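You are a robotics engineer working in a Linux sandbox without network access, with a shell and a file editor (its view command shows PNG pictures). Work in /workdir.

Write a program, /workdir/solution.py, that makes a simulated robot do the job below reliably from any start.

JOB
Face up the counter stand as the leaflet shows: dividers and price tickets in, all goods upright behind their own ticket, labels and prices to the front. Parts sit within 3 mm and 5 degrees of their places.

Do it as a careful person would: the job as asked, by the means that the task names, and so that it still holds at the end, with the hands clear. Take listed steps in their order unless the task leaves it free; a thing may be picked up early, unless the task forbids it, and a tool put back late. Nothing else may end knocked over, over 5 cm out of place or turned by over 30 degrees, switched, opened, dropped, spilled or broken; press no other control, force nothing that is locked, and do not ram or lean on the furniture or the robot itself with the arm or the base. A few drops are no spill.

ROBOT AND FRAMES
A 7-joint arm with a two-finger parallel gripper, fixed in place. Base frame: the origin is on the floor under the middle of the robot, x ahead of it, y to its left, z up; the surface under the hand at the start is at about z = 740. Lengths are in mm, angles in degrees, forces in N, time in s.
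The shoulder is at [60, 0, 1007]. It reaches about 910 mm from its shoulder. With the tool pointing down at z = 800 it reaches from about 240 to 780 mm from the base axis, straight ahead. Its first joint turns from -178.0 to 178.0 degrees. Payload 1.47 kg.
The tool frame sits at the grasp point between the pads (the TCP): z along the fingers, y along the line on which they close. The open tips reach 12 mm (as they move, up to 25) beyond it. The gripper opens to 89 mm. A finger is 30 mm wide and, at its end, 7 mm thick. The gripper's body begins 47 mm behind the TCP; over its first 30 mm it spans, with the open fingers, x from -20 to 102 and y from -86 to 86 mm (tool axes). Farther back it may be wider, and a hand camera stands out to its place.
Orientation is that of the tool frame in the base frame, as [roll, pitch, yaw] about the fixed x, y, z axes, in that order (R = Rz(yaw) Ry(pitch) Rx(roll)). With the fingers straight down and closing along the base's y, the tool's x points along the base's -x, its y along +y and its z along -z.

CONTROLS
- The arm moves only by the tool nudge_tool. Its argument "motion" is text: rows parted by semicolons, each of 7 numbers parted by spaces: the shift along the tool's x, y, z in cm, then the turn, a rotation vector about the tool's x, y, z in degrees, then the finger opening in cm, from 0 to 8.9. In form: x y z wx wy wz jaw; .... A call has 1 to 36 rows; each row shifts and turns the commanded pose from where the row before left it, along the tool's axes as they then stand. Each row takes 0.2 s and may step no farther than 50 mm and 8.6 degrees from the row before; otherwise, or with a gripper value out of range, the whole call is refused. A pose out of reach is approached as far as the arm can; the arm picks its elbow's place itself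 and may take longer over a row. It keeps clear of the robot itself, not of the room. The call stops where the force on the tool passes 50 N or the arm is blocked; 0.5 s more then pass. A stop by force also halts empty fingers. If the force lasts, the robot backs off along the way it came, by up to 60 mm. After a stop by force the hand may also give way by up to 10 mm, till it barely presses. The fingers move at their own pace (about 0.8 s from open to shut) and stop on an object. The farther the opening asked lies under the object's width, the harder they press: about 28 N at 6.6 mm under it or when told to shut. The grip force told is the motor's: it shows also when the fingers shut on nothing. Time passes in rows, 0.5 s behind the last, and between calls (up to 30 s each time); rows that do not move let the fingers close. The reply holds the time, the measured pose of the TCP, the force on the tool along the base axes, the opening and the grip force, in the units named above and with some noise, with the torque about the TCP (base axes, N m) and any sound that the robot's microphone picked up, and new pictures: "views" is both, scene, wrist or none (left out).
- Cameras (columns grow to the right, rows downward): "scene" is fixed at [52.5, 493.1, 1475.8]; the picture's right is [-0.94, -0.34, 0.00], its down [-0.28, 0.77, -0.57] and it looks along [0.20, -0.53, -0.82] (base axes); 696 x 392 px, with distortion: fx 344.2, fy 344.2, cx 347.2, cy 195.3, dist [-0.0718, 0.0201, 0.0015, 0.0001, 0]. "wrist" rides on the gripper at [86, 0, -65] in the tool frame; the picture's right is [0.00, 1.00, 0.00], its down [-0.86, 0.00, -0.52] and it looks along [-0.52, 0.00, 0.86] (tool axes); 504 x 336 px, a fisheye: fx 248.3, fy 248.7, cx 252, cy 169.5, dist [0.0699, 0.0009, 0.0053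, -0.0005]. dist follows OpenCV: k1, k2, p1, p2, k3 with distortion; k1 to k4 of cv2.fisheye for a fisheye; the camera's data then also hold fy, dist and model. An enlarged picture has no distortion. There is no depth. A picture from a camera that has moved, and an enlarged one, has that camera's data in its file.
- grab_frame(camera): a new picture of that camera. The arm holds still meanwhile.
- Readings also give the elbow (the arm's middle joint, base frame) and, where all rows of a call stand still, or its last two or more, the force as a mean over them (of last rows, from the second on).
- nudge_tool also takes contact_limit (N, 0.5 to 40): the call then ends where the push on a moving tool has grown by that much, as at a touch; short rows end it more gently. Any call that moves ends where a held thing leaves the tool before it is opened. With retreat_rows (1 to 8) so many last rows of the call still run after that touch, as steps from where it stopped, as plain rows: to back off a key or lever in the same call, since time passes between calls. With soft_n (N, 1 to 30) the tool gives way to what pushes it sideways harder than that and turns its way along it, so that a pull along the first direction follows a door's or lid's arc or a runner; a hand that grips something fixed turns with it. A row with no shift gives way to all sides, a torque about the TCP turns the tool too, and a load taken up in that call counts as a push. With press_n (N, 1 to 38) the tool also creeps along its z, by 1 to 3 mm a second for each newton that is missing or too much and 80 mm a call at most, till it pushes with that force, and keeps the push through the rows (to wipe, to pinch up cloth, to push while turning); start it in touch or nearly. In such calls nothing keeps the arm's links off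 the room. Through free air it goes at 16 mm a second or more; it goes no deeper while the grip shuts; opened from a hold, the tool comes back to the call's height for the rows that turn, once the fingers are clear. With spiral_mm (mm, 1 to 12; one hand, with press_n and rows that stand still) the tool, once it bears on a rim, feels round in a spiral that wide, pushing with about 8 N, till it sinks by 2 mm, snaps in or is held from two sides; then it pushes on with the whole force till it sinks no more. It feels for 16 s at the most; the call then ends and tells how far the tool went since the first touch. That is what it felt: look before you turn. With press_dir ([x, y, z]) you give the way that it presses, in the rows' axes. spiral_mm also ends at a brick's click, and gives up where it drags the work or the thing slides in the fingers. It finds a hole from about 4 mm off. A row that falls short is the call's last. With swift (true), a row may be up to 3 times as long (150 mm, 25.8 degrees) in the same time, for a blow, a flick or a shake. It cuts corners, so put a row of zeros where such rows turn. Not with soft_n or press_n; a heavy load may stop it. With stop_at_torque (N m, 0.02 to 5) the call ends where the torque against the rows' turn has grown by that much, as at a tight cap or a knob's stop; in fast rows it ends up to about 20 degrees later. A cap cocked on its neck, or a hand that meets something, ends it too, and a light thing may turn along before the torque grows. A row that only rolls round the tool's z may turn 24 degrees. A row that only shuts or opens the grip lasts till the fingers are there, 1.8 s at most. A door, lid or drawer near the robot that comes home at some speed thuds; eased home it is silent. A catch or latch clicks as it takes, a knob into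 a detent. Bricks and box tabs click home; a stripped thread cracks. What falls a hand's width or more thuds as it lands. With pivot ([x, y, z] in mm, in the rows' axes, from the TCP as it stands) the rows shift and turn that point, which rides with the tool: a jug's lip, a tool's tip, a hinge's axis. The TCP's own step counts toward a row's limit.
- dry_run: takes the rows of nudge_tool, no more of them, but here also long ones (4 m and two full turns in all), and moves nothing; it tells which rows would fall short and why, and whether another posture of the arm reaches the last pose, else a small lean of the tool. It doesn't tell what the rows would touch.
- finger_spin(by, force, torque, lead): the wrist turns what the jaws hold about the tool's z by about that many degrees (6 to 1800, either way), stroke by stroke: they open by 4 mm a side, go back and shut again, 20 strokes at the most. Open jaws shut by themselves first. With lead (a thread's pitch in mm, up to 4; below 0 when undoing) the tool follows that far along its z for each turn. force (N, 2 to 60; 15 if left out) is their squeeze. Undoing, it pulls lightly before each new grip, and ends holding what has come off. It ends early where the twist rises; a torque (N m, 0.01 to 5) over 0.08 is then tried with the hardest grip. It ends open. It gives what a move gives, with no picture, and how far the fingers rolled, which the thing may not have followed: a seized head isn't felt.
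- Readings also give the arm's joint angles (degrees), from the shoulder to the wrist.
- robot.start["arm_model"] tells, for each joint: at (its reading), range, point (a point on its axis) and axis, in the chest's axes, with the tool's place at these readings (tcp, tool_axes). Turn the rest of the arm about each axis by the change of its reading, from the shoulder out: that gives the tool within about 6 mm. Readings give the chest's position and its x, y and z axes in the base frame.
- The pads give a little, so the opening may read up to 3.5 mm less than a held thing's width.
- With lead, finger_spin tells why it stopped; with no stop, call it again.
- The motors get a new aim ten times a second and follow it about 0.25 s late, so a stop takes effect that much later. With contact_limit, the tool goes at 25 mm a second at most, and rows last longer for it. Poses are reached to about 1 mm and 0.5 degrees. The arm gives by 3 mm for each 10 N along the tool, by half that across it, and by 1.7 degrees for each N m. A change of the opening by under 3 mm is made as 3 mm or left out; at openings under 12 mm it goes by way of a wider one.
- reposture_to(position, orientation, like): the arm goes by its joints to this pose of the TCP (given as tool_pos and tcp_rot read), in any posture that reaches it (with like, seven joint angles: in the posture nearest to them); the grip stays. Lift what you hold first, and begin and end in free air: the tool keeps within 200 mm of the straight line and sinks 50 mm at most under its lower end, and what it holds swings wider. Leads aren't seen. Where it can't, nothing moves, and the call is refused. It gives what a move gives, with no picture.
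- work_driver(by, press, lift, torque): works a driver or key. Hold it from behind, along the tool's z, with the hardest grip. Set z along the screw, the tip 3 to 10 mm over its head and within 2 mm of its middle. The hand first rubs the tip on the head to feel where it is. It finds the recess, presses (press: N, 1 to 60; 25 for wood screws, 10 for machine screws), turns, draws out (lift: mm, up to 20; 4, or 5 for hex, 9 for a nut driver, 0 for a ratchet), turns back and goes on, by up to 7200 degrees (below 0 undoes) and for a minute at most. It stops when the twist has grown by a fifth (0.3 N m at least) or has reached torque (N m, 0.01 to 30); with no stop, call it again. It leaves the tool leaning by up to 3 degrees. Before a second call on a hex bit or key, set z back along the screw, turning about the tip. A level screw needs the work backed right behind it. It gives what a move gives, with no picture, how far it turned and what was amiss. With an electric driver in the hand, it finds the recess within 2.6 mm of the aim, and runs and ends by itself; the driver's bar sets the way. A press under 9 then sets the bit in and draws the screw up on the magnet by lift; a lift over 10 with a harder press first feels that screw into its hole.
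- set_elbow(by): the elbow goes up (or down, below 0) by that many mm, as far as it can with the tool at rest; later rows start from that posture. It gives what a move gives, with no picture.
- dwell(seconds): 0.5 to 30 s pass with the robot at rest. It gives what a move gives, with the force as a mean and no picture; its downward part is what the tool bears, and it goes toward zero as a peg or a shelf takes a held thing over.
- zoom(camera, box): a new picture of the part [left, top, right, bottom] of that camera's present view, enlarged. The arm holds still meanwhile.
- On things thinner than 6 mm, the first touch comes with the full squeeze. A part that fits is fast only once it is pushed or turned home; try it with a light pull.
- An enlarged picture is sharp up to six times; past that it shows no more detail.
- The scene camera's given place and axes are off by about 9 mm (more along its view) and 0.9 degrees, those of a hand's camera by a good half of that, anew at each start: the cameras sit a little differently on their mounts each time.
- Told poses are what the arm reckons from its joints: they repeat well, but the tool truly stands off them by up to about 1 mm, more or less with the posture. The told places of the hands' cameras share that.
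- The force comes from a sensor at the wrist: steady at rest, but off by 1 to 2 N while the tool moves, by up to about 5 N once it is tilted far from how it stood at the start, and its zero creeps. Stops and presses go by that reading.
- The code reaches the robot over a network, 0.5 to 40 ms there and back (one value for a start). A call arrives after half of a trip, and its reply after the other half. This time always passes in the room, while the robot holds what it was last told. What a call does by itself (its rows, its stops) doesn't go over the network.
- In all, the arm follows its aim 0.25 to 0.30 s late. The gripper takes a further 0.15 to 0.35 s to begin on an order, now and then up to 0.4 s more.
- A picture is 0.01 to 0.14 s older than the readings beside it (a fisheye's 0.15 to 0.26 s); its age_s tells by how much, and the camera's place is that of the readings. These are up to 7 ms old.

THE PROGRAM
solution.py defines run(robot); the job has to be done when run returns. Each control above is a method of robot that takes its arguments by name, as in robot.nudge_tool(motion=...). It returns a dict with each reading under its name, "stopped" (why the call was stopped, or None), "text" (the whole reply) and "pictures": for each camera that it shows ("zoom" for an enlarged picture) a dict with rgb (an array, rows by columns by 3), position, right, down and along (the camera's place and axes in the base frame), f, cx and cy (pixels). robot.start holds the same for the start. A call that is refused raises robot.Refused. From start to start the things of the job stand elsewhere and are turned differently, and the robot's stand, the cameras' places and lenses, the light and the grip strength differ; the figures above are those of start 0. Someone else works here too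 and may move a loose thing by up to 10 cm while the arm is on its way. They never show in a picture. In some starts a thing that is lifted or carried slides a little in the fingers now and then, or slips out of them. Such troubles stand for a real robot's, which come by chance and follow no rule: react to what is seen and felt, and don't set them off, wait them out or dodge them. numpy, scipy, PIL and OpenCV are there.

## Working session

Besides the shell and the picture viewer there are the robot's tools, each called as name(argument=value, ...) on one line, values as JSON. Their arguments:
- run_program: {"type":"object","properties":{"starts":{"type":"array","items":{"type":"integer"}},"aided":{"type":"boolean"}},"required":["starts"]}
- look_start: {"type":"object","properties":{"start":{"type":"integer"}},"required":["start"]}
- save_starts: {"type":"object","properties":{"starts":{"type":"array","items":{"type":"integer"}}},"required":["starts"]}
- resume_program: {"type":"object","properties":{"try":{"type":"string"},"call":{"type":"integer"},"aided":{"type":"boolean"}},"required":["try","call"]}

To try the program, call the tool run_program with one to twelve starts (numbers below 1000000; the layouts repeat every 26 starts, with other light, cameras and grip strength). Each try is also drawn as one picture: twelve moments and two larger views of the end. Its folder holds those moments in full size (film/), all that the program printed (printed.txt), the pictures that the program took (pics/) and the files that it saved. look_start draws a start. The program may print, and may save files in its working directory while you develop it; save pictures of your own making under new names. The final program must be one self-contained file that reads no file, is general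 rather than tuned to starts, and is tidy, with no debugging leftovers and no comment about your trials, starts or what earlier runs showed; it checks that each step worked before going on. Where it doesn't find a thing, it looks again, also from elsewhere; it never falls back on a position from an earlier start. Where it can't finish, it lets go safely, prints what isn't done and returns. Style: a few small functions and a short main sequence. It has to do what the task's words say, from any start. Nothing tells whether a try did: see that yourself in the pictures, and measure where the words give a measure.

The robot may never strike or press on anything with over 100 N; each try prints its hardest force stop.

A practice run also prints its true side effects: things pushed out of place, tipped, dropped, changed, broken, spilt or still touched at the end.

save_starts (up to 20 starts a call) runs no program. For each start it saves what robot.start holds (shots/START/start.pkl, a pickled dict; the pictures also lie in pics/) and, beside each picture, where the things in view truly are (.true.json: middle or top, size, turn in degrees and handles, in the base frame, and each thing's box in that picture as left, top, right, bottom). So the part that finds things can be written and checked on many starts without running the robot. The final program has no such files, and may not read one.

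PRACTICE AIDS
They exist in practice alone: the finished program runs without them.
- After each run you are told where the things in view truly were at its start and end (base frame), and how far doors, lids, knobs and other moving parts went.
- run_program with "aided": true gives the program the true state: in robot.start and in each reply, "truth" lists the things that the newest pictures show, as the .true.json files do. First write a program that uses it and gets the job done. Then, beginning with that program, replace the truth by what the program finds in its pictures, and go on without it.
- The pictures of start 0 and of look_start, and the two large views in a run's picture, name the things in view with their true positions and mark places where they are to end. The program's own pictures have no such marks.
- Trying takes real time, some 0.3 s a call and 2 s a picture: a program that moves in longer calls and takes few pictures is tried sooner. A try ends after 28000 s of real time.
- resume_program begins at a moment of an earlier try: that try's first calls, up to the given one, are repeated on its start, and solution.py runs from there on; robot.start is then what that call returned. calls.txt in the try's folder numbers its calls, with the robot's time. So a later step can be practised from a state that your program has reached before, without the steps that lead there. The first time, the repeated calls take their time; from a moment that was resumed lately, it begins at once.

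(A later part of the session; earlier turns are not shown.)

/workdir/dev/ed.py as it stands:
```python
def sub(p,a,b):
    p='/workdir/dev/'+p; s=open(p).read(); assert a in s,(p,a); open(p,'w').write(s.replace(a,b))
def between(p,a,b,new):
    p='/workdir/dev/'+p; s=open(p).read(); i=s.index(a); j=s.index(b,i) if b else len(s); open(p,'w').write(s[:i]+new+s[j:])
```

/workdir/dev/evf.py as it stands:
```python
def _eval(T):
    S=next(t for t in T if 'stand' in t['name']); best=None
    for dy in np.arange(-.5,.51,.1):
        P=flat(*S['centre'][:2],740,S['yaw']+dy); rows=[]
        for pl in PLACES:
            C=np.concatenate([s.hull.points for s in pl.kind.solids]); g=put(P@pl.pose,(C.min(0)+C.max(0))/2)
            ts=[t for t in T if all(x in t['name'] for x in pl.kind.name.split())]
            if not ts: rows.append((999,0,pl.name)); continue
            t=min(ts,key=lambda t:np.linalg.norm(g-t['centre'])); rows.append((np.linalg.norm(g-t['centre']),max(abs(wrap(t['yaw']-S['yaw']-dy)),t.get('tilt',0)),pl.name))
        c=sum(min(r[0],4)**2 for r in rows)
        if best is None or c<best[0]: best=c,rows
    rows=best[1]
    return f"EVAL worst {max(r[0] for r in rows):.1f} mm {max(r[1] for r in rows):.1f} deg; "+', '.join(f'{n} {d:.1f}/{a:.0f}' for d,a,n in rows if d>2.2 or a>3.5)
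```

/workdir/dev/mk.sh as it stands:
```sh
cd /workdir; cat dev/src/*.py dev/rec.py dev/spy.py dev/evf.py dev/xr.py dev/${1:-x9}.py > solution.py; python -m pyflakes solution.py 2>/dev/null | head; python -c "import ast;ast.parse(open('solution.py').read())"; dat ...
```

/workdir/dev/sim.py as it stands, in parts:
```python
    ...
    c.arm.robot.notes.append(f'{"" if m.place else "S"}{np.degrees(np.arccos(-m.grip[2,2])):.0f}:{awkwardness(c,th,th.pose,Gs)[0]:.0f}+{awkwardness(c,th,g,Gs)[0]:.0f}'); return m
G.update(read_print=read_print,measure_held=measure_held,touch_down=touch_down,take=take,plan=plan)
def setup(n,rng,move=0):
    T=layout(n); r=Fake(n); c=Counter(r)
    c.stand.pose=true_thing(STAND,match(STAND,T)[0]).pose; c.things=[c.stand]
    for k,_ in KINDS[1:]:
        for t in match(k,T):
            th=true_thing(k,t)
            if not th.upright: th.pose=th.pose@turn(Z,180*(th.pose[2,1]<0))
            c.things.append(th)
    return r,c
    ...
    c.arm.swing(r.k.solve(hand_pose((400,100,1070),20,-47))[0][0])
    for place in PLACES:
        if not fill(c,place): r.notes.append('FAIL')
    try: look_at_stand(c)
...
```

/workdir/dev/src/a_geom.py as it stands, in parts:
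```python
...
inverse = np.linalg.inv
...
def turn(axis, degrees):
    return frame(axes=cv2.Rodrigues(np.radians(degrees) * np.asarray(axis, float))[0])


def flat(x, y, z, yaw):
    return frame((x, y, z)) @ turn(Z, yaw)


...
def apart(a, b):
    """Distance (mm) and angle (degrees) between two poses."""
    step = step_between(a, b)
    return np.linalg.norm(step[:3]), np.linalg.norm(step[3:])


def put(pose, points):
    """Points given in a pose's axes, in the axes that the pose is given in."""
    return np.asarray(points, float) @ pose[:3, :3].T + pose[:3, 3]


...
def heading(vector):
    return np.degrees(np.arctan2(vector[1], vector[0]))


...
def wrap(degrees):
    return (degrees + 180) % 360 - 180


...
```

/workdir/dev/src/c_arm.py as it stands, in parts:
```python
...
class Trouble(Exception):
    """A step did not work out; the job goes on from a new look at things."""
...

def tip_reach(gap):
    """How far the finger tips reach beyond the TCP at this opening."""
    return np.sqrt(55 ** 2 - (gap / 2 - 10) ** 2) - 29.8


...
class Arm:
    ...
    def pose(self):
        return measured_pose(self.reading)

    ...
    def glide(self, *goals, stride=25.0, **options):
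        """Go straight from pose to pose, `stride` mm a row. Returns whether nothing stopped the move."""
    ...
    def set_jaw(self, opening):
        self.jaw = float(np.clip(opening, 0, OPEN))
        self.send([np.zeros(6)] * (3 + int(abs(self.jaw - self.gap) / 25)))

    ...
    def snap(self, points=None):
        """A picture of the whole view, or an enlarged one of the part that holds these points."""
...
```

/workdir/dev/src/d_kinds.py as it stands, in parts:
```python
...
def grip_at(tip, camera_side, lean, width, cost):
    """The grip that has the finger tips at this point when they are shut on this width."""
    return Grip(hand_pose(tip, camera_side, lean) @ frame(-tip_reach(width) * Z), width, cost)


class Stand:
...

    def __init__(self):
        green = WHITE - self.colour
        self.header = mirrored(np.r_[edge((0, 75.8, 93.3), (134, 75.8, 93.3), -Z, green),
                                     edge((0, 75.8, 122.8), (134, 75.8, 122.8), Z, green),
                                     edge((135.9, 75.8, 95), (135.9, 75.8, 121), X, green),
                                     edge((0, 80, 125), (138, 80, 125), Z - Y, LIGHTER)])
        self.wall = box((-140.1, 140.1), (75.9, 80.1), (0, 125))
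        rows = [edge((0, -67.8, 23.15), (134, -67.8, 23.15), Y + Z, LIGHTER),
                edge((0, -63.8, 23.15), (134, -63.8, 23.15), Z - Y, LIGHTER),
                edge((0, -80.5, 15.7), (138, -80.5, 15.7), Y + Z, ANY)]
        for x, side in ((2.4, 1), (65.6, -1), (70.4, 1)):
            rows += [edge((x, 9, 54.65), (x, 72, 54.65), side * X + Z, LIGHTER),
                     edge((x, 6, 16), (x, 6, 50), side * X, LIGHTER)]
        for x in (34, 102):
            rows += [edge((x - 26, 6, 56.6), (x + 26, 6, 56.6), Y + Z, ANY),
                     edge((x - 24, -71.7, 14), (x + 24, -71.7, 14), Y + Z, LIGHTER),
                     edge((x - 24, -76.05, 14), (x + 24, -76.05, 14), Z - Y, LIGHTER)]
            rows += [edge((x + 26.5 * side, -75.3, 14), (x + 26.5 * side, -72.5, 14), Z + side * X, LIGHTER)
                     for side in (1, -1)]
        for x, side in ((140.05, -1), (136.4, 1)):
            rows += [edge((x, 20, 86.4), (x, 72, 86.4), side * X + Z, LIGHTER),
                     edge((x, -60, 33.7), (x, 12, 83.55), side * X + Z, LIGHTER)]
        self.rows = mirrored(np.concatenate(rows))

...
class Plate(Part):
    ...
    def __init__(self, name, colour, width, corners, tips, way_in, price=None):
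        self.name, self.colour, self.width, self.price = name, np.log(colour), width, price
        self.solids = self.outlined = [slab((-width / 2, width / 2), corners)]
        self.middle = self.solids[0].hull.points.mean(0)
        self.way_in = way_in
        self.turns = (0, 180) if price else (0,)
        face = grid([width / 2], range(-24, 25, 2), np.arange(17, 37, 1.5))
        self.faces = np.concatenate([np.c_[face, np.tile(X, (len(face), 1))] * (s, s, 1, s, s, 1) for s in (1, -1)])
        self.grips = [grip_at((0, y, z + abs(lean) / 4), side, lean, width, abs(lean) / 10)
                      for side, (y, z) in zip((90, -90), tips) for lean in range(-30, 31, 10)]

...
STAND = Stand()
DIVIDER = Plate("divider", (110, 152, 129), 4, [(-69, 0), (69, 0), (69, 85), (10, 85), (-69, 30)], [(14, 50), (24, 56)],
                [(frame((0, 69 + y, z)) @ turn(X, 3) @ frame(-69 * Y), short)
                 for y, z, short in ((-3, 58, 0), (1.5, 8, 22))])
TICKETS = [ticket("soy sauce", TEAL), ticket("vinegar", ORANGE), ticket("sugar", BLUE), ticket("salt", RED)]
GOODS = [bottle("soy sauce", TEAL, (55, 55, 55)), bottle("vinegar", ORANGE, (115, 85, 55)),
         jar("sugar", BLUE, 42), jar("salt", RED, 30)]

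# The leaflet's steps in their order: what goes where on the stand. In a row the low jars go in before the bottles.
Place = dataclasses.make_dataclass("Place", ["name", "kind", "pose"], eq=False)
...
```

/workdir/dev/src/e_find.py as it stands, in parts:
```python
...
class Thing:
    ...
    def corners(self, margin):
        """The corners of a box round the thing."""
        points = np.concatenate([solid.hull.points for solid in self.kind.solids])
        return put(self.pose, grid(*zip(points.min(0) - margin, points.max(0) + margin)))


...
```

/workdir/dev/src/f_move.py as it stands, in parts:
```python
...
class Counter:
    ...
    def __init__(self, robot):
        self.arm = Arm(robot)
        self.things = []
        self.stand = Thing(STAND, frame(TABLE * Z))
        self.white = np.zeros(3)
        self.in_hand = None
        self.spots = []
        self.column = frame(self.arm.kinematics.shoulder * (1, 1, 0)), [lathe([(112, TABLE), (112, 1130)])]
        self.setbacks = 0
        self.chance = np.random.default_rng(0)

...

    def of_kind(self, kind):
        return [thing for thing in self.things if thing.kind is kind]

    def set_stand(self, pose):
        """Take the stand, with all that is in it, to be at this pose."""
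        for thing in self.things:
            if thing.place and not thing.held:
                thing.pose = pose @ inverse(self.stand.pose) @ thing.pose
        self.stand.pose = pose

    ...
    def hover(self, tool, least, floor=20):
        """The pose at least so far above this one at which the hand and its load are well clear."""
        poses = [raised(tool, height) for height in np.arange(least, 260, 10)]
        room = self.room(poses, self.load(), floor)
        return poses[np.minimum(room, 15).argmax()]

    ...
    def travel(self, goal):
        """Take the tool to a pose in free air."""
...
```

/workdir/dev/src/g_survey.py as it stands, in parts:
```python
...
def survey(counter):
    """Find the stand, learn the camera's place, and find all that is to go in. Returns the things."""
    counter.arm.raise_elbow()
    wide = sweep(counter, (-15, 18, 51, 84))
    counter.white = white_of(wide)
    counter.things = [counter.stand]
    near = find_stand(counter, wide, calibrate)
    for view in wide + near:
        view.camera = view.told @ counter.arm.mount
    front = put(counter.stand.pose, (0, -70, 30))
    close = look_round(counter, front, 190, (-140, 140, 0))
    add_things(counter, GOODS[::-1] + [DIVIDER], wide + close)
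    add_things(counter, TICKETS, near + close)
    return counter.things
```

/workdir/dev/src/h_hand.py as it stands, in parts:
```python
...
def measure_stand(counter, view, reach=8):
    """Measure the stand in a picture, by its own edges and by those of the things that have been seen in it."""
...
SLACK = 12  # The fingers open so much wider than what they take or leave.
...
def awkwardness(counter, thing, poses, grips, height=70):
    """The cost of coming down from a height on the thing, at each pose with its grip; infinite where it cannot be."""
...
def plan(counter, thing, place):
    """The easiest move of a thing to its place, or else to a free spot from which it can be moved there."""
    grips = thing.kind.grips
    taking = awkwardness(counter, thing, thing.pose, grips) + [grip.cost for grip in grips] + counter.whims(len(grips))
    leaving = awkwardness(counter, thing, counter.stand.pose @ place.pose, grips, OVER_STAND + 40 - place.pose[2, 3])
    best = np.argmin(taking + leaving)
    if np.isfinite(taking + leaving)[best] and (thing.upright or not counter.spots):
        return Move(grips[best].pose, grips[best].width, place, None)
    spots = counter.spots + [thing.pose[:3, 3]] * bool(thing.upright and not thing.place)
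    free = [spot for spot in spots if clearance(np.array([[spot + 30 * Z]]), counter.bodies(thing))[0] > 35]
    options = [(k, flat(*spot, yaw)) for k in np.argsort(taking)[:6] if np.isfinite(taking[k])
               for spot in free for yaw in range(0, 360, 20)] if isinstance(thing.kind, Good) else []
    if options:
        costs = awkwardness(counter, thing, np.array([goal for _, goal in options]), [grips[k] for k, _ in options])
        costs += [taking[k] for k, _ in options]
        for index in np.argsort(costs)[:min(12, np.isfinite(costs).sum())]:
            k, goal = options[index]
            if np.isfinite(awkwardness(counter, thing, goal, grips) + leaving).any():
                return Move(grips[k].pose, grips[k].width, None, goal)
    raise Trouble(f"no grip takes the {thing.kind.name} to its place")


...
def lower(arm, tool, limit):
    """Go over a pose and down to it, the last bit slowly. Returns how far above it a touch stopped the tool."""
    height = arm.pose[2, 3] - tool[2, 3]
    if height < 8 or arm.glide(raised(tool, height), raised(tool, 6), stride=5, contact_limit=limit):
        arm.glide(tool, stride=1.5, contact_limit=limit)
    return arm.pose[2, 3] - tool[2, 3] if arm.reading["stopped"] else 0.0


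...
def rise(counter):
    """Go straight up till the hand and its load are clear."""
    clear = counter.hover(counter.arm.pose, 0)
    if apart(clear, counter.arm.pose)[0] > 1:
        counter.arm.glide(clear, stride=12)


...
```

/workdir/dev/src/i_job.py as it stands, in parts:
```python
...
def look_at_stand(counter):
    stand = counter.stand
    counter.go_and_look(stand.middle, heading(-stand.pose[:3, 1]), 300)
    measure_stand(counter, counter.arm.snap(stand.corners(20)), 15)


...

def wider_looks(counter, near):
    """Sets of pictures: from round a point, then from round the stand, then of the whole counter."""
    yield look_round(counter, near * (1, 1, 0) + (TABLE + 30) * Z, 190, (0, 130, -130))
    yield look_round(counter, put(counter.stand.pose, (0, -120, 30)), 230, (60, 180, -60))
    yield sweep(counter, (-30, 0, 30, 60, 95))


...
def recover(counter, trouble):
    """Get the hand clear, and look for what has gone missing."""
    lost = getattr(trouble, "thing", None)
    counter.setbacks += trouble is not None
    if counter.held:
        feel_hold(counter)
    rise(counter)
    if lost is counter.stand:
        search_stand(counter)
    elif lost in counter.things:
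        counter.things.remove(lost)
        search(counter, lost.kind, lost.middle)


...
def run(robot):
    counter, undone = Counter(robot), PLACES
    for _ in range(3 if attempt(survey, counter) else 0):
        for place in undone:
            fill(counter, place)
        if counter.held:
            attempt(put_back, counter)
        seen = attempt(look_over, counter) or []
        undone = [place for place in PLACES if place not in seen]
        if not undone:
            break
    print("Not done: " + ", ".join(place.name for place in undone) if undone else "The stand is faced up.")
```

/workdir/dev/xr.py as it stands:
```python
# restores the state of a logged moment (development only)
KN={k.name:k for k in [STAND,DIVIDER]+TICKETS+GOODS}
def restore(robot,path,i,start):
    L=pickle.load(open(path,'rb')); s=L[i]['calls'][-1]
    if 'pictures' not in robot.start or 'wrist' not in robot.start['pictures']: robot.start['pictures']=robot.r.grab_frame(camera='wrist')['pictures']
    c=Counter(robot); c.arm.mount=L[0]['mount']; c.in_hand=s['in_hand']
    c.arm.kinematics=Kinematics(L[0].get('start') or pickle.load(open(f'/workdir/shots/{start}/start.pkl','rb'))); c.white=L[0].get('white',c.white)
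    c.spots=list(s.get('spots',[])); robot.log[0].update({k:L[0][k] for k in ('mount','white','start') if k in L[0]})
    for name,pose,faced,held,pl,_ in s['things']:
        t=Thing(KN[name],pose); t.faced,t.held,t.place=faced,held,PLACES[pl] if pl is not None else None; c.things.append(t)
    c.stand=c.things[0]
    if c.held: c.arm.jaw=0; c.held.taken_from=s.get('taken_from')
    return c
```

```bash
cd /workdir/dev; export OMP_NUM_THREADS=1 OPENBLAS_NUM_THREADS=1; python - <<'E'
from ed import *
sub('src/d_kinds.py','for lean in range(-30, 31, 10)]','for lean in range(-40, 41, 10)]')
sub('src/d_kinds.py','''
    def __init__(self):
        green''','''    grips = [grip_at((x, y, z), side, lean, 3.4, 0) for x in (-138, 138) for y, z in ((40, 66), (-25, 36))
             for side, lean in ((-90, 0), (-90, 20), (90, 0), (90, -20))]

    def __init__(self):
        green''')
between('src/d_kinds.py','# The leaflet\'s steps in their order',None,'''# What goes where on the stand, ranked by the leaflet's steps. In each row the low jars go in before the bottles.
Place = dataclasses.make_dataclass("Place", ["name", "kind", "pose", "rank"], eq=False)
LANES = (-102, -34, 34, 102)
PLACES = ([Place(f"divider {k + 1}", DIVIDER, flat(x, 6, 12, 0), 2) for k, x in enumerate((-68, 0, 68))]
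          + [Place(kind.name, kind, flat(x, -73.9, 6, -90), 3) for kind, x in zip(TICKETS, LANES)]
          + [Place(f"{row} {kind.name}", kind, flat(x, y, z, 0), step + 0.5 * ("bottle" in kind.name))
             for step, row, y, z in ((4, "back", 41, 57), (5, "front", -29, 12)) for kind, x in zip(GOODS, LANES)])
''')
sub('src/c_arm.py','''def tip_reach(gap):''','''class TooFar(Trouble):
    """A place in the stand is beyond the arm's reach."""


def tip_reach(gap):''')
sub('src/f_move.py','''        self.white = np.zeros(3)
''','''        self.home = self.stand.pose
        self.white = np.zeros(3)
''')
sub('src/f_move.py','''    def of_kind(self, kind):''','''    def distance(self, place):
        return np.linalg.norm((put(self.stand.pose, place.pose[:3, 3]) - self.arm.kinematics.shoulder)[:2])

    def of_kind(self, kind):''')
sub('src/g_survey.py','''    for view in wide + near:''','''    counter.home = counter.stand.pose
    for view in wide + near:''')
sub('src/h_hand.py','''    best = np.argmin(taking + leaving)
''','''    if not np.isfinite(leaving).any() and counter.distance(place) > 720:
        raise TooFar("the place is out of reach")
    best = np.argmin(taking + leaving)
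''')
sub('src/i_job.py','''def wider_looks(''','''def draw_stand_in(counter):
    """Slide the stand by a side wall to where it was first seen, turned a little toward the robot."""
    arm, stand, home = counter.arm, counter.stand, counter.home
    away = wrap(heading(home[:3, 1]) - heading(home[:3, 3] - arm.kinematics.shoulder))
    goal = home @ turn(Z, -np.clip(away, -26, 26))
    costs = awkwardness(counter, stand, stand.pose, STAND.grips) + awkwardness(counter, stand, goal, STAND.grips)
    if np.isinf(costs.min()) or max(apart(stand.pose, goal)) < 4:
        raise Trouble("the stand cannot be brought nearer")
    grip = STAND.grips[costs.argmin()]
    arm.set_jaw(grip.width + SLACK)
    counter.travel(counter.hover(stand.pose @ grip.pose, 70))
    measure_stand(counter, arm.snap(stand.corners(0)))
    if lower(arm, stand.pose @ grip.pose, 5) > 1:
        raise Trouble("the fingers met something at the stand")
    arm.set_jaw(0)
    arm.glide(goal @ grip.pose, stride=4, contact_limit=15)
    arm.set_jaw(grip.width + SLACK)
    slid = arm.pose @ inverse(grip.pose)
    counter.set_stand(flat(*slid[:2, 3], home[2, 3], heading(slid[:3, 0])))
    rise(counter)
    look_at_stand(counter)


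def wider_looks(''')
sub('src/i_job.py','''    if lost is counter.stand:
''','''    if isinstance(trouble, TooFar):
        draw_stand_in(counter)
    elif lost is counter.stand:
''')
sub('src/i_job.py','''        for place in undone:
            fill''','''        for place in sorted(undone, key=lambda place: (place.rank, -counter.distance(place))):
            fill''')
sub('sim.py','''c.things=[c.stand]
''','''c.things=[c.stand]; c.home=c.stand.pose
''')
sub('sim.py',"    for place in PLACES:\n","    for place in sorted(PLACES,key=lambda p:(p.rank,-c.distance(p))):\n")
sub('sim.py',"G.update(","_ds=draw_stand_in\ndef draw_stand_in(c): c.arm.robot.width=3.4; _ds(c)\nG.update(")
E
python sim.py "[2,21,0]" > /tmp/j0 & python sim.py "[18,9,20]" > /tmp/j1; wait; cat /tmp/j0 /tmp/j1
```

```text
2 <divider 3: the place is out of reach> 40:0+0 20:0+0 10:0+0 20:0+4 0:0+3x3 32:4+0 22:0+0 S22:0+0 22:0+0x2 32:1+2 11:2+4 S50:0+0 11:0+0 S50:0+0 11:0+0 | near 281 calls 534 sim 1081 cpu 36s
21 10:0+0x3 0:0+3x4 22:4+0 22:0+3 S0:0+0 22:0+0 32:0+0 32:1+1 11:0+4 S50:0+0 22:0+0 S50:0+0 11:0+0 | near 296 calls 540 sim 1099 cpu 39s
0 0:0+1x3 0:1+3 0:2+3x2 0:1+3 0:0+0 0:0+1 0:0+0x4 S50:1+0 0:0+0 S50:0+0 0:0+0 | near 166 calls 507 sim 1030 cpu 54s
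18 0:0+0x3 0:0+3x2 0:1+3 0:0+3 0:0+0 0:0+1 11:0+0x2 0:1+0 22:0+3 S50:1+0 0:0+0 S50:0+1 0:0+0 | near 203 calls 502 sim 1020 cpu 43s
9 10:0+0x3 0:0+3x4 11:0+0 22:0+1 S0:0+0 40:5+4 32:0+0 32:1+2 11:0+4 S50:0+0 11:0+0 S50:0+0 0:0+0 | near 295 calls 519 sim 1056 cpu 44s
20 0:0+1x2 0:1+1 0:1+3 0:2+3x2 0:1+3 0:0+0 0:0+1 0:0+0x4 S50:0+0 0:0+0 S50:0+0 0:0+0 | near 172 calls 517 sim 1052 cpu 54s
```

```bash
cd /workdir; sh dev/mk.sh xu
```

```text
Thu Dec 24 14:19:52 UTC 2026
```

run_program(starts=[2,73,78,98], aided=true)

```text
start 2: the program ran to its end; ended at 2045 s after 1280 calls; force stops 0; side effects: none; picture: runs/039_start2/film.png
truly, at the start (base frame, mm): counter stand middle [512.0, 554.0, 802.0], turned 31.0 degrees; lane divider middle [268.0, 431.0, 787.0], turned 45.0 degrees; lane divider middle [293.0, 456.0, 787.0], turned 45.0 degrees; lane divider middle [319.0, 482.0, 787.0], turned 45.0 degrees; soy sauce price ticket middle [450.0, 342.0, 764.0], turned -45.0 degrees; small soy sauce bottle middle [156.0, 651.0, 767.0], turned 45.0 degrees; small soy sauce bottle middle [674.0, 274.0, 819.0], turned 123.0 degrees; vinegar price ticket middle [356.0, 351.0, 764.0], turned -45.0 degrees; small vinegar bottle middle [223.0, 725.0, 819.0], turned -120.0 degrees; small vinegar bottle middle [597.0, 210.0, 767.0], turned -137.0 degrees; sugar price ticket middle [408.0, 299.0, 764.0], turned -45.0 degrees; small sugar jar middle [282.0, 665.0, 795.0], turned 15.0 degrees; small sugar jar middle [617.0, 335.0, 795.0], turned 173.0 degrees; salt price ticket middle [398.0, 394.0, 764.0], turned -45.0 degrees; small salt jar middle [163.0, 784.0, 795.0], turned 85.0 degrees; small salt jar middle [731.0, 212.0, 795.0], turned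 -102.0 degrees
truly, at the end (base frame, mm): counter stand middle [503.0, 578.0, 802.0], turned 15.0 degrees; lane divider middle [436.0, 566.0, 794.0], turned 15.0 degrees; lane divider middle [568.0, 602.0, 794.0], turned 15.0 degrees; lane divider middle [502.0, 584.0, 794.0], turned 15.0 degrees; soy sauce price ticket middle [424.0, 482.0, 765.0], turned 14.0 degrees; small soy sauce bottle middle [412.0, 525.0, 827.0], turned 17.0 degrees; small soy sauce bottle middle [395.0, 592.0, 872.0], turned 15.0 degrees; vinegar price ticket middle [489.0, 499.0, 765.0], turned 14.0 degrees; small vinegar bottle middle [459.0, 609.0, 872.0], turned 14.0 degrees; small vinegar bottle middle [478.0, 541.0, 827.0], turned 16.0 degrees; sugar price ticket middle [555.0, 515.0, 765.0], turned 14.0 degrees; small sugar jar middle [525.0, 625.0, 848.0], turned 12.0 degrees; small sugar jar middle [543.0, 558.0, 803.0], turned 14.0 degrees; salt price ticket middle [621.0, 532.0, 765.0], turned 15.0 degrees; small salt jar middle [609.0, 575.0, 803.0], turned 15.0 degrees; small salt jar middle [591.0, 642.0, 848.0], turned 14.0 degrees
divider 3: the place is out of reach
divider 3: the place is out of reach
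divider 3: the place is out of reach
divider 3: the place is out of reach
divider 3: the place is out of reach
divider 3: the divider met something on its way in
sugar ticket: the sugar ticket is not where it was
vinegar ticket: the vinegar ticket is not where it was
back salt jar: the place is out of reach
back salt jar: no grip takes the salt jar to its place
back salt jar: no grip takes the salt jar to its place
back salt jar: no grip takes the salt jar to its place
back salt jar: no grip takes the salt jar to its place
back salt jar: no grip takes the salt jar to its place
back salt jar: no grip takes the salt jar to its place
back salt jar: the place is out of reach
back salt jar: the place is out of reach
back salt jar: the place is out of reach
back salt jar: the place is out of reach
back sugar jar: the sugar jar slid too far in the fingers
The stand is faced up.
EVAL worst 1.6 mm 2.6 deg;

start 73: the program ran to its end; ended at 3022 s after 2016 calls; force stops 0; side effects: none; picture: runs/039_start73/film.png
truly, at the start (base frame, mm): counter stand middle [497.0, 541.0, 802.0], turned -44.0 degrees; lane divider middle [271.0, 435.0, 787.0], turned 48.0 degrees; lane divider middle [295.0, 461.0, 787.0], turned 48.0 degrees; lane divider middle [319.0, 488.0, 787.0], turned 48.0 degrees; soy sauce price ticket middle [457.0, 355.0, 764.0], turned -42.0 degrees; small soy sauce bottle middle [156.0, 651.0, 767.0], turned 45.0 degrees; small soy sauce bottle middle [668.0, 279.0, 819.0], turned 125.0 degrees; vinegar price ticket middle [362.0, 360.0, 764.0], turned -42.0 degrees; small vinegar bottle middle [223.0, 725.0, 819.0], turned -120.0 degrees; small vinegar bottle middle [594.0, 212.0, 767.0], turned -135.0 degrees; sugar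 price ticket middle [417.0, 310.0, 764.0], turned -42.0 degrees; small sugar jar middle [282.0, 665.0, 795.0], turned 15.0 degrees; small sugar jar middle [609.0, 339.0, 795.0], turned 175.0 degrees; salt price ticket middle [402.0, 405.0, 764.0], turned -42.0 degrees; small salt jar middle [163.0, 784.0, 795.0], turned 85.0 degrees; small salt jar middle [724.0, 239.0, 795.0], turned -52.0 degrees
truly, at the end (base frame, mm): counter stand middle [497.0, 541.0, 802.0], turned -44.0 degrees; lane divider middle [547.0, 496.0, 801.0], turned -44.0 degrees; lane divider middle [501.0, 546.0, 794.0], turned -44.0 degrees; lane divider middle [452.0, 593.0, 794.0], turned -45.0 degrees; soy sauce price ticket middle [372.0, 560.0, 765.0], turned -44.0 degrees; small soy sauce bottle middle [404.0, 593.0, 827.0], turned -45.0 degrees; small soy sauce bottle middle [452.0, 642.0, 872.0], turned -47.0 degrees; vinegar price ticket middle [421.0, 513.0, 765.0], turned -44.0 degrees; small vinegar bottle middle [501.0, 593.0, 872.0], turned -45.0 degrees; small vinegar bottle middle [453.0, 543.0, 827.0], turned -44.0 degrees; sugar price ticket middle [469.0, 466.0, 765.0], turned -44.0 degrees; small sugar jar middle [502.0, 497.0, 803.0], turned -45.0 degrees; small sugar jar middle [549.0, 547.0, 848.0], turned -44.0 degrees; salt price ticket middle [517.0, 418.0, 765.0], turned -44.0 degrees; small salt jar middle [549.0, 449.0, 803.0], turned -43.0 degrees; small salt jar middle [599.0, 499.0, 848.0], turned -44.0 degrees
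no clear way
divider 3: the divider is not where it was
divider 3: a pose is out of reach
divider 3: a pose is out of reach
divider 3: a pose is out of reach
divider 3: a pose is out of reach
divider 3: a pose is out of reach
divider 3: a pose is out of reach
divider 3: a pose is out of reach
divider 3: a pose is out of reach
divider 3: a pose is out of reach
divider 3: a pose is out of reach
divider 3: a pose is out of reach
divider 3: a pose is out of reach
back vinegar bottle: the vinegar bottle slipped out
divider 3: a pose is out of reach
divider 3: a pose is out of reach
divider 3: a pose is out of reach
divider 3: a pose is out of reach
divider 3: a pose is out of reach
divider 3: a pose is out of reach
divider 3: a pose is out of reach
divider 3: a pose is out of reach
divider 3: a pose is out of reach
divider 3: a pose is out of reach
divider 3: a pose is out of reach
divider 3: a pose is out of reach
divider 3: a pose is out of reach
divider 3: a pose is out of reach
divider 3: a pose is out of reach
divider 3: a pose is out of reach
divider 3: a pose is out of reach
divider 3: a pose is out of reach
divider 3: a pose is out of reach
divider 3: a pose is out of reach
divider 3: a pose is out of reach
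divider 3: a pose is out of reach
divider 3: a pose is out of reach
divider 3: a pose is out of reach
divider 3: a pose is out of reach
divider 3: a pose is out of reach
divider 3: a pose is out of reach
divider 3: a pose is out of reach
Not done: divider 3
EVAL worst 7.2 mm 5.0 deg; divider 3 7.2/5

start 78: the program ran to its end; ended at 1281 s after 793 calls; force stops 0; side effects: none; picture: runs/039_start78/film.png
truly, at the start (base frame, mm): counter stand middle [510.0, 126.0, 802.0], turned -88.0 degrees; lane divider middle [291.0, 218.0, 787.0], turned 4.0 degrees; lane divider middle [327.0, 221.0, 787.0], turned 4.0 degrees; lane divider middle [363.0, 224.0, 787.0], turned 4.0 degrees; soy sauce price ticket middle [372.0, 32.0, 764.0], turned -86.0 degrees; small soy sauce bottle middle [370.0, 450.0, 767.0], turned 0.0 degrees; small soy sauce bottle middle [470.0, -175.0, 819.0], turned 80.0 degrees; vinegar price ticket middle [306.0, 101.0, 764.0], turned -86.0 degrees; small vinegar bottle middle [470.0, 455.0, 819.0], turned -165.0 degrees; small vinegar bottle middle [370.0, -170.0, 767.0], turned -180.0 degrees; sugar price ticket middle [312.0, 27.0, 764.0], turned -86.0 degrees; small sugar jar middle [470.0, 371.0, 795.0], turned -30.0 degrees; small sugar jar middle [470.0, -91.0, 795.0], turned 130.0 degrees; salt price ticket middle [366.0, 106.0, 764.0], turned -86.0 degrees; small salt jar middle [470.0, 539.0, 795.0], turned 40.0 degrees; small salt jar middle [496.0, -262.0, 795.0], turned -86.0 degrees
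truly, at the end (base frame, mm): counter stand middle [510.0, 126.0, 802.0], turned -88.0 degrees; lane divider middle [518.0, 58.0, 794.0], turned -88.0 degrees; lane divider middle [516.0, 126.0, 794.0], turned -87.0 degrees; lane divider middle [514.0, 195.0, 794.0], turned -88.0 degrees; soy sauce price ticket middle [433.0, 225.0, 765.0], turned -88.0 degrees; small soy sauce bottle middle [479.0, 227.0, 827.0], turned -90.0 degrees; small soy sauce bottle middle [548.0, 230.0, 872.0], turned -90.0 degrees; vinegar price ticket middle [435.0, 158.0, 765.0], turned -88.0 degrees; small vinegar bottle middle [550.0, 161.0, 872.0], turned -89.0 degrees; small vinegar bottle middle [481.0, 158.0, 827.0], turned -88.0 degrees; sugar price ticket middle [437.0, 89.0, 765.0], turned -88.0 degrees; small sugar jar middle [482.0, 91.0, 803.0], turned -90.0 degrees; small sugar jar middle [553.0, 94.0, 848.0], turned -89.0 degrees; salt price ticket middle [440.0, 22.0, 765.0], turned -88.0 degrees; small salt jar middle [485.0, 24.0, 803.0], turned -88.0 degrees; small salt jar middle [553.0, 25.0, 848.0], turned -87.0 degrees
salt ticket: a move was stopped: stopped in row 14: the held thing left the tool; the commanded pose is now the measured one
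salt ticket: the salt ticket is not where it was
salt ticket: the salt ticket met something on its way in
The stand is faced up.
EVAL worst 1.6 mm 1.8 deg;

start 98: the program ran to its end; ended at 1147 s after 738 calls; force stops 0; side effects: none; picture: runs/039_start98/film.png
truly, at the start (base frame, mm): counter stand middle [523.0, 41.0, 802.0], turned -103.0 degrees; lane divider middle [297.0, 129.0, 787.0], turned 1.0 degrees; lane divider middle [333.0, 129.0, 787.0], turned 1.0 degrees; lane divider middle [369.0, 130.0, 787.0], turned 1.0 degrees; soy sauce price ticket middle [365.0, -62.0, 764.0], turned -89.0 degrees; small soy sauce bottle middle [370.0, 350.0, 767.0], turned 0.0 degrees; small soy sauce bottle middle [470.0, -275.0, 819.0], turned 80.0 degrees; vinegar price ticket middle [304.0, 11.0, 764.0], turned -89.0 degrees; small vinegar bottle middle [470.0, 355.0, 819.0], turned -165.0 degrees; small vinegar bottle middle [370.0, -270.0, 767.0], turned -180.0 degrees; sugar price ticket middle [305.0, -63.0, 764.0], turned -89.0 degrees; small sugar jar middle [470.0, 271.0, 795.0], turned -30.0 degrees; small sugar jar middle [470.0, -191.0, 795.0], turned 130.0 degrees; salt price ticket middle [364.0, 12.0, 764.0], turned -89.0 degrees; small salt jar middle [470.0, 439.0, 795.0], turned 40.0 degrees; small salt jar middle [470.0, -359.0, 795.0], turned -145.0 degrees
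truly, at the end (base frame, mm): counter stand middle [523.0, 41.0, 802.0], turned -103.0 degrees; lane divider middle [513.0, -27.0, 794.0], turned -103.0 degrees; lane divider middle [529.0, 39.0, 794.0], turned -103.0 degrees; lane divider middle [544.0, 105.0, 794.0], turned -103.0 degrees; soy sauce price ticket middle [475.0, 156.0, 765.0], turned -103.0 degrees; small soy sauce bottle middle [519.0, 147.0, 827.0], turned -104.0 degrees; small soy sauce bottle middle [588.0, 130.0, 872.0], turned -104.0 degrees; vinegar price ticket middle [459.0, 91.0, 765.0], turned -103.0 degrees; small vinegar bottle middle [572.0, 65.0, 872.0], turned -105.0 degrees; small vinegar bottle middle [504.0, 81.0, 827.0], turned -102.0 degrees; sugar price ticket middle [443.0, 24.0, 765.0], turned -103.0 degrees; small sugar jar middle [487.0, 14.0, 803.0], turned -102.0 degrees; small sugar jar middle [555.0, -2.0, 848.0], turned -104.0 degrees; salt price ticket middle [429.0, -41.0, 765.0], turned -103.0 degrees; small salt jar middle [473.0, -51.0, 803.0], turned -103.0 degrees; small salt jar middle [539.0, -68.0, 848.0], turned -103.0 degrees
front sugar jar: the sugar jar slipped out
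The stand is faced up.
EVAL worst 1.9 mm 1.6 deg;
```

```bash
cd /workdir; head -75 runs/039_start2/log.txt | cut -c1-190; grep -n "divider 3\|back salt" runs/039_start2/log.txt | cut -c1-150 | head -40
```

```text
    68 #51   p13   SURVEY 16
   100 #54   p14     measure divider True 0.74  err [-0.1 -1.4  0.3] yaw 0.4 tilt 0.0/0
   100 #54   p14   !! plan the place is out of reach 
   108 #60   p15     stand 0.90 err [-0.2 -1.6 -0.4] yaw 0.1 tilt 0.1/0
   114 #62   p15     lower 0.0 off [-0.2  0.3  0.1] [ 0.2 -0.2 -0.3] F [ 0.5  0.  -0.1] 
   128 #71   p16     stand 0.98 err [-0.2 -1.7 -0.4] yaw 0.1 tilt 0.0/0
   134 #75   p17     measure divider True 0.78  err [-0.2 -1.4  0.3] yaw 0.3 tilt 0.0/0
   134 #75   p17   !! plan the place is out of reach 
   139 #80   p18     stand 0.72 err [ 0.4 -1.9 -0.4] yaw 0.3 tilt 0.0/0
   145 #82   p18     lower 0.0 off [ 0.7 -0.4 -0.1] [-0.   0.  -0.3] F [ 0.5  0.1 -0.2] 
   161 #92   p19     stand 0.97 err [ 0.1 -1.6 -0.4] yaw -0.1 tilt 0.0/0
   168 #97   p20     measure divider True 0.88  err [-0.9 -1.5  0.2] yaw -0.0 tilt 0.0/0
   168 #97   p20   !! plan the place is out of reach 
   172 #100  p21     stand 0.91 err [ 0.4 -2.4 -0.4] yaw 0.1 tilt 0.0/0
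   178 #102  p21     lower 0.0 off [-0.  -0.1  0.2] [ 0.  -0.1 -0.1] F [ 0.5  0.2 -0.4] 
   194 #112  p22     stand 0.97 err [ 0.6 -1.2 -0.4] yaw -0.2 tilt 0.0/0
   200 #116  p23     measure divider True 0.88  err [-0.  -1.7  0.4] yaw 0.3 tilt 0.0/0
   200 #116  p23   !! plan the place is out of reach 
   205 #121  p24     stand 0.87 err [ 0.9 -1.9 -0.4] yaw 0.1 tilt 0.0/0
   210 #123  p24     lower 0.0 off [0.3 0.3 0. ] [ 0.   0.1 -0.2] F [ 0.2  0.2 -0.3] 
   225 #132  p25     stand 0.97 err [ 0.3 -1.5 -0.4] yaw -0.7 tilt 0.0/0
   230 #136  p26     measure divider True 0.84  err [-0.2 -1.   0.1] yaw 0.0 tilt 0.0/0
   230 #136  p26   !! plan the place is out of reach 
   236 #141  p27     stand 0.73 err [ 0.6 -1.6 -0.4] yaw -0.6 tilt 0.0/0
   241 #143  p27     lower 0.0 off [-0.6  0.4 -0.2] [-0.  0.  0.] F [ 0.5  0.3 -0.2] 
   258 #153  p28     stand 0.43 err [-0.9 -4.1 -0.4] yaw -2.2 tilt 0.0/0
   265 #158  p29     measure divider True 0.83  err [ 0.6 -1.5  0.5] yaw 0.4 tilt 0.0/0
   265 #158  p29   PLAN divider 3 direct lean 40 side 90 tipz 60
   272 #164  p30     measure divider True 0.68 0.78  err [ 0.3 -1.3  0.3] yaw 0.0 tilt 0.0/0
   277 #166  p30     lower 0.0 off [-0.3  0.3  0.4] [ 0.  -0.   0.1] F [ 0.2 -0.9 -0.8] 
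   279 #168  p31     held 0.82 gap 4.0 slid [-0.3  0.2 -0.9  0.  -0.1 -0.1] err [-0.1 -1.3 -0.7] yaw -0.0 tilt 0.0/0
   282 #171  p32     held 0.80 gap 4.0 slid [ 0.1 -0.2 -1.6  0.  -0.1  0.1] err [-0.5 -2.1  0.6] yaw -0.1 tilt 0.1/0
   291 #177  p33     held 0.69 gap 4.0 slid [-0.7  0.2 -0.8  0.2 -0.1  0.3] err [ 0.3 -1.7 -0.5] yaw 0.1 tilt 3.2/3
   291 #177  p33     stand 0.86 err [-0.1 -1.3 -0.4] yaw -0.3 tilt 0.0/0
   297 #179  p33     lower 0.0 off [-0.3 -0.3  0.3] [-0.2 -0.2 -0.1] F [ 0.1 -0.8 -1.2] 
   297 #180  p34     held 0.77 gap 4.0 slid [-0.2  0.2 -1.2  0.4 -0.1  0.4] err [ 0.1 -1.5 -0.7] yaw -0.4 tilt 2.8/3
   297 #180  p34     stand 0.94 err [ 0.1 -1.  -0.4] yaw -0.3 tilt 0.0/0
   299 #181  p34     lower 38.4 off [ 25.5   0.6 -28.7] [-0.   0.2  0.1] F [ 0.1 -2.2 -1.4] stopped in row 6: the force on the tool changed by as much a
   299 #181  p34   !! leave the divider met something on its way in 
   304 #185  p35     held 0.73 gap 4.0 slid [-0.3  0.1 -1.1  0.4 -0.1  0.4] err [-0.1 -1.2 -0.3] yaw -0.4 tilt 2.7/3
   304 #185  p35     stand 0.89 err [-0.  -1.2 -0.4] yaw -0.3 tilt 0.0/0
   311 #187  p35     lower 0.0 off [-0.2  0.9  0.1] [0.1 0.4 0.1] F [-0.2 -0.8 -0.9] 
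   311 #188  p36     held 0.72 gap 4.0 slid [-0.4  0.1 -1.1  0.4 -0.1  0.4] err [-0.9 -1.6 -1. ] yaw -0.3 tilt 3.4/3
   311 #188  p36     stand 0.94 err [ 0.  -1.3 -0.4] yaw -0.3 tilt 0.0/0
   316 #190  p36     lower 0.0 off [-0.3 -0.2 -0.5] [-0.   0.   0.2] F [ 0.9 -2.6 -1.2] 
   326 #197  p37     stand 0.89 err [-0.2 -1.  -0.4] yaw -0.3 tilt 0.0/0
   326 #198  p38     measure divider True 0.54  err [-0.8 -1.7 -2.5] yaw -0.2 tilt 1.0/0
   326 #198  p38   SITS divider 3 True [-0.4  0.4 -2.3  0.5  0.9  0.1]
   331 #202  p39     measure divider True 0.75  err [-0.3 -1.6  0.1] yaw 0.6 tilt 0.0/0
   331 #202  p39   PLAN divider 2 direct lean 30 side -90 tipz 64
   339 #208  p40     measure divider True 0.81 0.60  err [-0.7 -1.1  0. ] yaw -0.0 tilt 0.0/0
   343 #210  p40     lower 0.0 off [-0.3  0.3 -0.5] [ 0.1 -0.5 -0.2] F [ 0.4 -0.7 -0.8] 
   346 #212  p41     held 0.90 gap 4.0 slid [ 1.6  0.  -0.3  0.2  0.5 -0.3] err [-0. -2. -0.] yaw 0.2 tilt 0.5/0
   349 #215  p42     held 0.66 gap 4.0 slid [ 1.5 -0.  -1.1 -0.1 -0.1 -0.3] err [ 0.2 -2.4  0.3] yaw 0.4 tilt 0.7/0
   357 #220  p43     held 0.70 gap 4.0 slid [ 2.3 -0.5 -0.5 -0.4 -1.2 -0.2] err [ 0.4 -1.7 -1.7] yaw -0.1 tilt 4.1/2
   357 #220  p43     stand 0.90 err [ 0.2 -1.6 -0.4] yaw -0.5 tilt 0.0/0
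   362 #222  p43     lower 0.0 off [-0.2  0.4 -0.1] [ 0.1 -0.   0. ] F [ 0.3 -0.6 -1.2] 
   362 #223  p44     held 0.69 gap 4.0 slid [ 1.9 -0.9 -0.9 -0.5 -1.3  0.1] err [ 0.8 -1.7 -1.1] yaw 0.3 tilt 3.1/1
   362 #223  p44     stand 0.74 err [ 0.4 -1.5 -0.4] yaw -0.5 tilt 0.0/0
   368 #225  p44     lower 0.0 off [ 0.3  0.1 -0.2] [ 0.1  0.2 -0.4] F [ 0.3 -0.5 -1. ] 
   376 #232  p45     stand 0.85 err [ 0.5 -0.9 -0.4] yaw -0.4 tilt 0.0/0
   376 #233  p46     measure divider True 0.56  err [-0.1 -1.2 -2.2] yaw -0.3 tilt 0.6/0
   376 #233  p46   SITS divider 2 True [ 0.2  0.1 -2.1  0.4 -0.4  0.1]
   381 #237  p47     measure divider True 0.79  err [-0.2 -0.9  0.4] yaw -0.2 tilt 0.0/0
   381 #237  p47   PLAN divider 1 direct lean 10 side -90 tipz 58
   388 #243  p48     measure divider True 1.00 0.68  err [-0.6 -1.4  0.1] yaw -0.4 tilt 0.0/0
   393 #245  p48     lower 0.0 off [ 0.2 -0.5 -0.2] [-0.1  0.  -0.3] F [ 0.6  0.1 -0.6] 
   395 #247  p49     held 0.79 gap 4.0 slid [ 0.2 -0.5  0.2 -0.6  0.2  0.1] err [-0.  -1.9  0.1] yaw -0.2 tilt 0.6/0
   399 #250  p50     held 0.78 gap 4.0 slid [ 0.2 -0.1  0.2 -0.4  0.1 -0.1] err [-0.3 -1.5 -0.7] yaw 0.1 tilt 0.3/0
   408 #256  p51     held 0.53 gap 4.0 slid [ 0.2 -0.3  0.3 -0.3  0.1 -0.2] err [ 0.3 -1.5 -1.3] yaw -0.1 tilt 3.1/3
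   408 #256  p51     stand 0.77 err [ 0.5 -1.4 -0.4] yaw -0.5 tilt 0.0/0
   414 #258  p51     lower 0.0 off [-0.5 -0.3 -0.4] [-0.2  0.3  0.2] F [ 0.5 -0.1 -1.3] 
   414 #259  p52     held 0.53 gap 4.0 slid [ 0.1 -0.5 -0.6 -0.2  0.  -0.3] err [ 0.8 -1.5 -0.4] yaw 0.4 tilt 2.8/3
   414 #259  p52     stand 0.69 err [ 0.8 -1.4 -0.4] yaw -0.5 tilt 0.0/0
   419 #261  p52     lower 0.0 off [ 0.1 -0.2 -0.3] [ 0.1  0.1 -0. ] F [ 0.1 -2.5 -0.4] 
28:   265 #158  p29   PLAN divider 3 direct lean 40 side 90 tipz 60
48:   326 #198  p38   SITS divider 3 True [-0.4  0.4 -2.3  0.5  0.9  0.1]
210:  1044 #659  p134  PLAN back salt jar stage lean 11 side -90 tipz 72
222:  1108 #694  p141  PLAN back salt jar direct lean 32 side 45 tipz 72
236:  1156 #725  p148  SITS back salt jar False [-1.4 -2.  -0.1  0.  -0.  -0.4]
244:  1190 #746  p152  SITS back salt jar False [-1.3 -2.3 -0.1  0.  -0.  -0.3]
252:  1226 #769  p156  SITS back salt jar False [-1.  -1.9 -0.1  0.   0.  -0.7]
260:  1261 #792  p160  SITS back salt jar False [-1.1 -1.8 -0.1  0.   0.  -0.4]
268:  1296 #815  p164  SITS back salt jar True [-1.  -1.6 -0.1  0.   0.  -0.7]
451:  2045 #1280 p257  SITS back salt jar True [-0.9 -1.6 -0.1  0.   0.   0.3]
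459:  2045 #1280 p257  SITS divider 3 True [ 0.1  0.  -2.2  0.2  0.8 -0.1]
```

```bash
cd /workdir; head -50 runs/039_start73/log.txt | cut -c1-190
```

```text
     2 #1    p1    !! survey no clear way 
    69 #51   p13   SURVEY 16
   101 #54   p14     measure divider True 0.60  err [-1.7  1.7  0.4] yaw 0.2 tilt 0.0/0
   101 #54   p14   PLAN divider 1 direct lean 10 side 90 tipz 52
   109 #60   p15     measure divider True 0.76 0.75  err [-0.8  0.6  0.4] yaw -0.1 tilt 0.0/0
   114 #62   p15     lower 0.0 off [-0.8 -0.3  0. ] [ 0.   0.2 -0. ] F [0.1 0.3 0.2] 
   116 #64   p16     held 0.85 gap 4.0 slid [ 1.1  0.8  0.1 -0.   0.4 -0.2] err [-0.2  1.3  0.2] yaw -0.0 tilt 0.6/0
   120 #67   p17     held 0.87 gap 4.0 slid [ 0.7  0.2  0.5 -0.   0.3  0. ] err [-1.   0.8  0. ] yaw -0.1 tilt 0.5/0
   129 #73   p18     held 0.72 gap 4.0 slid [-1.4 -0.3  7.1 -0.2  1.5  0. ] err [ 0.  -0.5 -1. ] yaw -0.5 tilt 4.1/4
   129 #73   p18     stand 0.95 err [-1.6 -1.3  0.8] yaw -0.7 tilt 0.1/0
   135 #75   p18     lower 0.0 off [-0.  -0.2  0.2] [ 0.1  0.  -0.2] F [ 0.4  0.2 -0.3] 
   135 #76   p19     held 0.63 gap 4.0 slid [-1.3 -0.2  5.9 -0.6  1.9  0. ] err [-0.3 -0.6  0.3] yaw -0.6 tilt 3.4/3
   135 #76   p19     stand 0.89 err [-1.2 -1.3  0.8] yaw -0.7 tilt 0.1/0
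   140 #78   p19     lower 0.0 off [ 0.6 -0.1 -0.4] [ 0.1 -0.1  0.2] F [ 2.2 -1.4 -0.1] 
   150 #86   p20     stand 0.98 err [-1.6 -1.4  0.8] yaw -0.6 tilt 0.1/0
   150 #87   p21     measure divider True 0.85  err [-0.5 -1.4 -0.1] yaw 0.8 tilt 0.8/0
   150 #87   p21   SITS divider 1 True [ 1.  -0.8 -1.1 -0.5 -0.7  0.3]
   157 #92   p22     measure divider True 0.75  err [-2.1  1.   0.5] yaw -0.0 tilt 0.0/0
   157 #92   p22   PLAN divider 2 direct lean 10 side 90 tipz 52
   164 #98   p23     measure divider True 0.76 0.64  err [-0.8  1.4  0.5] yaw -0.2 tilt 0.0/0
   169 #100  p23     lower 0.0 off [-0.  -0.  -0.2] [ 0.1 -0.2 -0.1] F [0.3 0.1 0.1] 
   171 #102  p24     held 0.79 gap 4.0 slid [-0.5  0.5  0.2 -0.1  0.7 -0.2] err [-0.4  1.3  0.4] yaw 0.1 tilt 0.5/0
   174 #105  p25     held 0.88 gap 4.0 slid [-0.7  0.3  0.7  0.   0.6 -0.1] err [-0.6  1.1 -1.3] yaw 0.0 tilt 0.4/0
   185 #111  p26     held 0.94 gap 4.0 slid [-1.  -0.1  0.2 -0.2  0.7 -0.2] err [-0.4 -0.5 -0.2] yaw -0.5 tilt 3.1/3
   185 #111  p26     stand 0.87 err [-1.5 -1.1  0.8] yaw -0.5 tilt 0.1/0
   191 #113  p26     lower 0.0 off [-0.1 -0.4 -0.1] [ 0.2 -0.4  0.1] F [ 0.4  0.5 -0.3] 
   191 #114  p27     held 0.60 gap 4.0 slid [-1.1  0.3 -0.8 -0.6  1.3 -0. ] err [-0.1 -0.5  0.3] yaw -0.8 tilt 3.2/2
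   191 #114  p27     stand 0.81 err [-0.8 -1.5  0.8] yaw -0.5 tilt 0.1/0
   196 #116  p27     lower 0.0 off [ 0.7  0.5 -1. ] [0.1 0.2 0.1] F [ 1.4 -0.5  0.1] 
   207 #124  p28     stand 0.90 err [-1.7 -1.2  0.8] yaw -0.5 tilt 0.1/0
   207 #125  p29     measure divider True 0.82  err [-0.9 -1.4  0.4] yaw -0.3 tilt 0.3/0
   207 #125  p29   SITS divider 2 True [ 0.4  0.3 -0.6  0.2 -0.3  0.3]
   213 #130  p30     measure divider True 0.72  err [-2.5  1.1  0.5] yaw -0.0 tilt 0.0/0
   213 #130  p30   PLAN divider 3 direct lean 10 side 90 tipz 52
   219 #135  p31     measure divider True 0.90 0.57  err [-1.5  1.4  0.6] yaw -0.1 tilt 0.0/0
   224 #137  p31     lower 0.0 off [-0.1 -0.3 -0.1] [ 0.   0.4 -0. ] F [0.  0.3 0.2] 
   226 #139  p32     held 0.88 gap 4.0 slid [-0.7  0.5 -0.   0.1  0.3 -0.2] err [-0.5  1.7 -0.7] yaw 0.1 tilt 0.7/0
   230 #142  p33     held 0.90 gap 4.0 slid [-0.7  0.4  0.7 -0.   0.1 -0.1] err [-0.8  1.  -1. ] yaw 0.0 tilt 0.5/0
   239 #148  p34     held 0.68 gap 4.0 slid [-0.9  0.2  0.  -0.2  0.1 -0.1] err [ 0.3 -0.4  0.1] yaw -0.5 tilt 3.1/3
   239 #148  p34     stand 0.91 err [-1.6 -1.4  0.8] yaw -0.4 tilt 0.1/0
   245 #150  p34     lower 0.0 off [ 0.4  0.  -0.3] [-0.1  0.2  0.1] F [0.1 0.5 0. ] 
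   245 #151  p35     held 0.58 gap 4.0 slid [-1.1 -0.2 -1.1 -0.6  0.9 -0. ] err [-0.2 -0.8  0.7] yaw -0.7 tilt 3.9/3
   245 #151  p35     stand 0.83 err [-1.3 -1.3  0.8] yaw -0.4 tilt 0.1/0
   250 #153  p35     lower 0.0 off [ 2.3  0.1 -2.8] [-0.2  0.6 -0. ] F [2.9 1.5 6.7] 
   262 #161  p36     stand 0.90 err [-2.3 -1.1  0.8] yaw -0.5 tilt 0.1/0
   262 #162  p37     measure divider False 0.26  err [-1.4  1.9 -6. ] yaw -0.5 tilt 0.1/5
   271 #169  p38     stand 0.87 err [-2.  -1.2  0.8] yaw -0.7 tilt 0.1/0
   271 #170  p39     measure divider False 0.28  err [-1.1  1.7 -6. ] yaw -0.7 tilt 0.1/5
   271 #170  p39   !! inspect the divider is not where it was 0.28
   313 #199  p45   !! search a pose is out of reach 0.36 0.48 0.20 0.24 0.41 0.32 0.34 0.27 0.29 0.14 0.20 0.27 0.19 0.00 0.02 0.47 0.45 0.48 0.41 0.00 0.09 0.00 0.19 0.00 0.00 0.00
```

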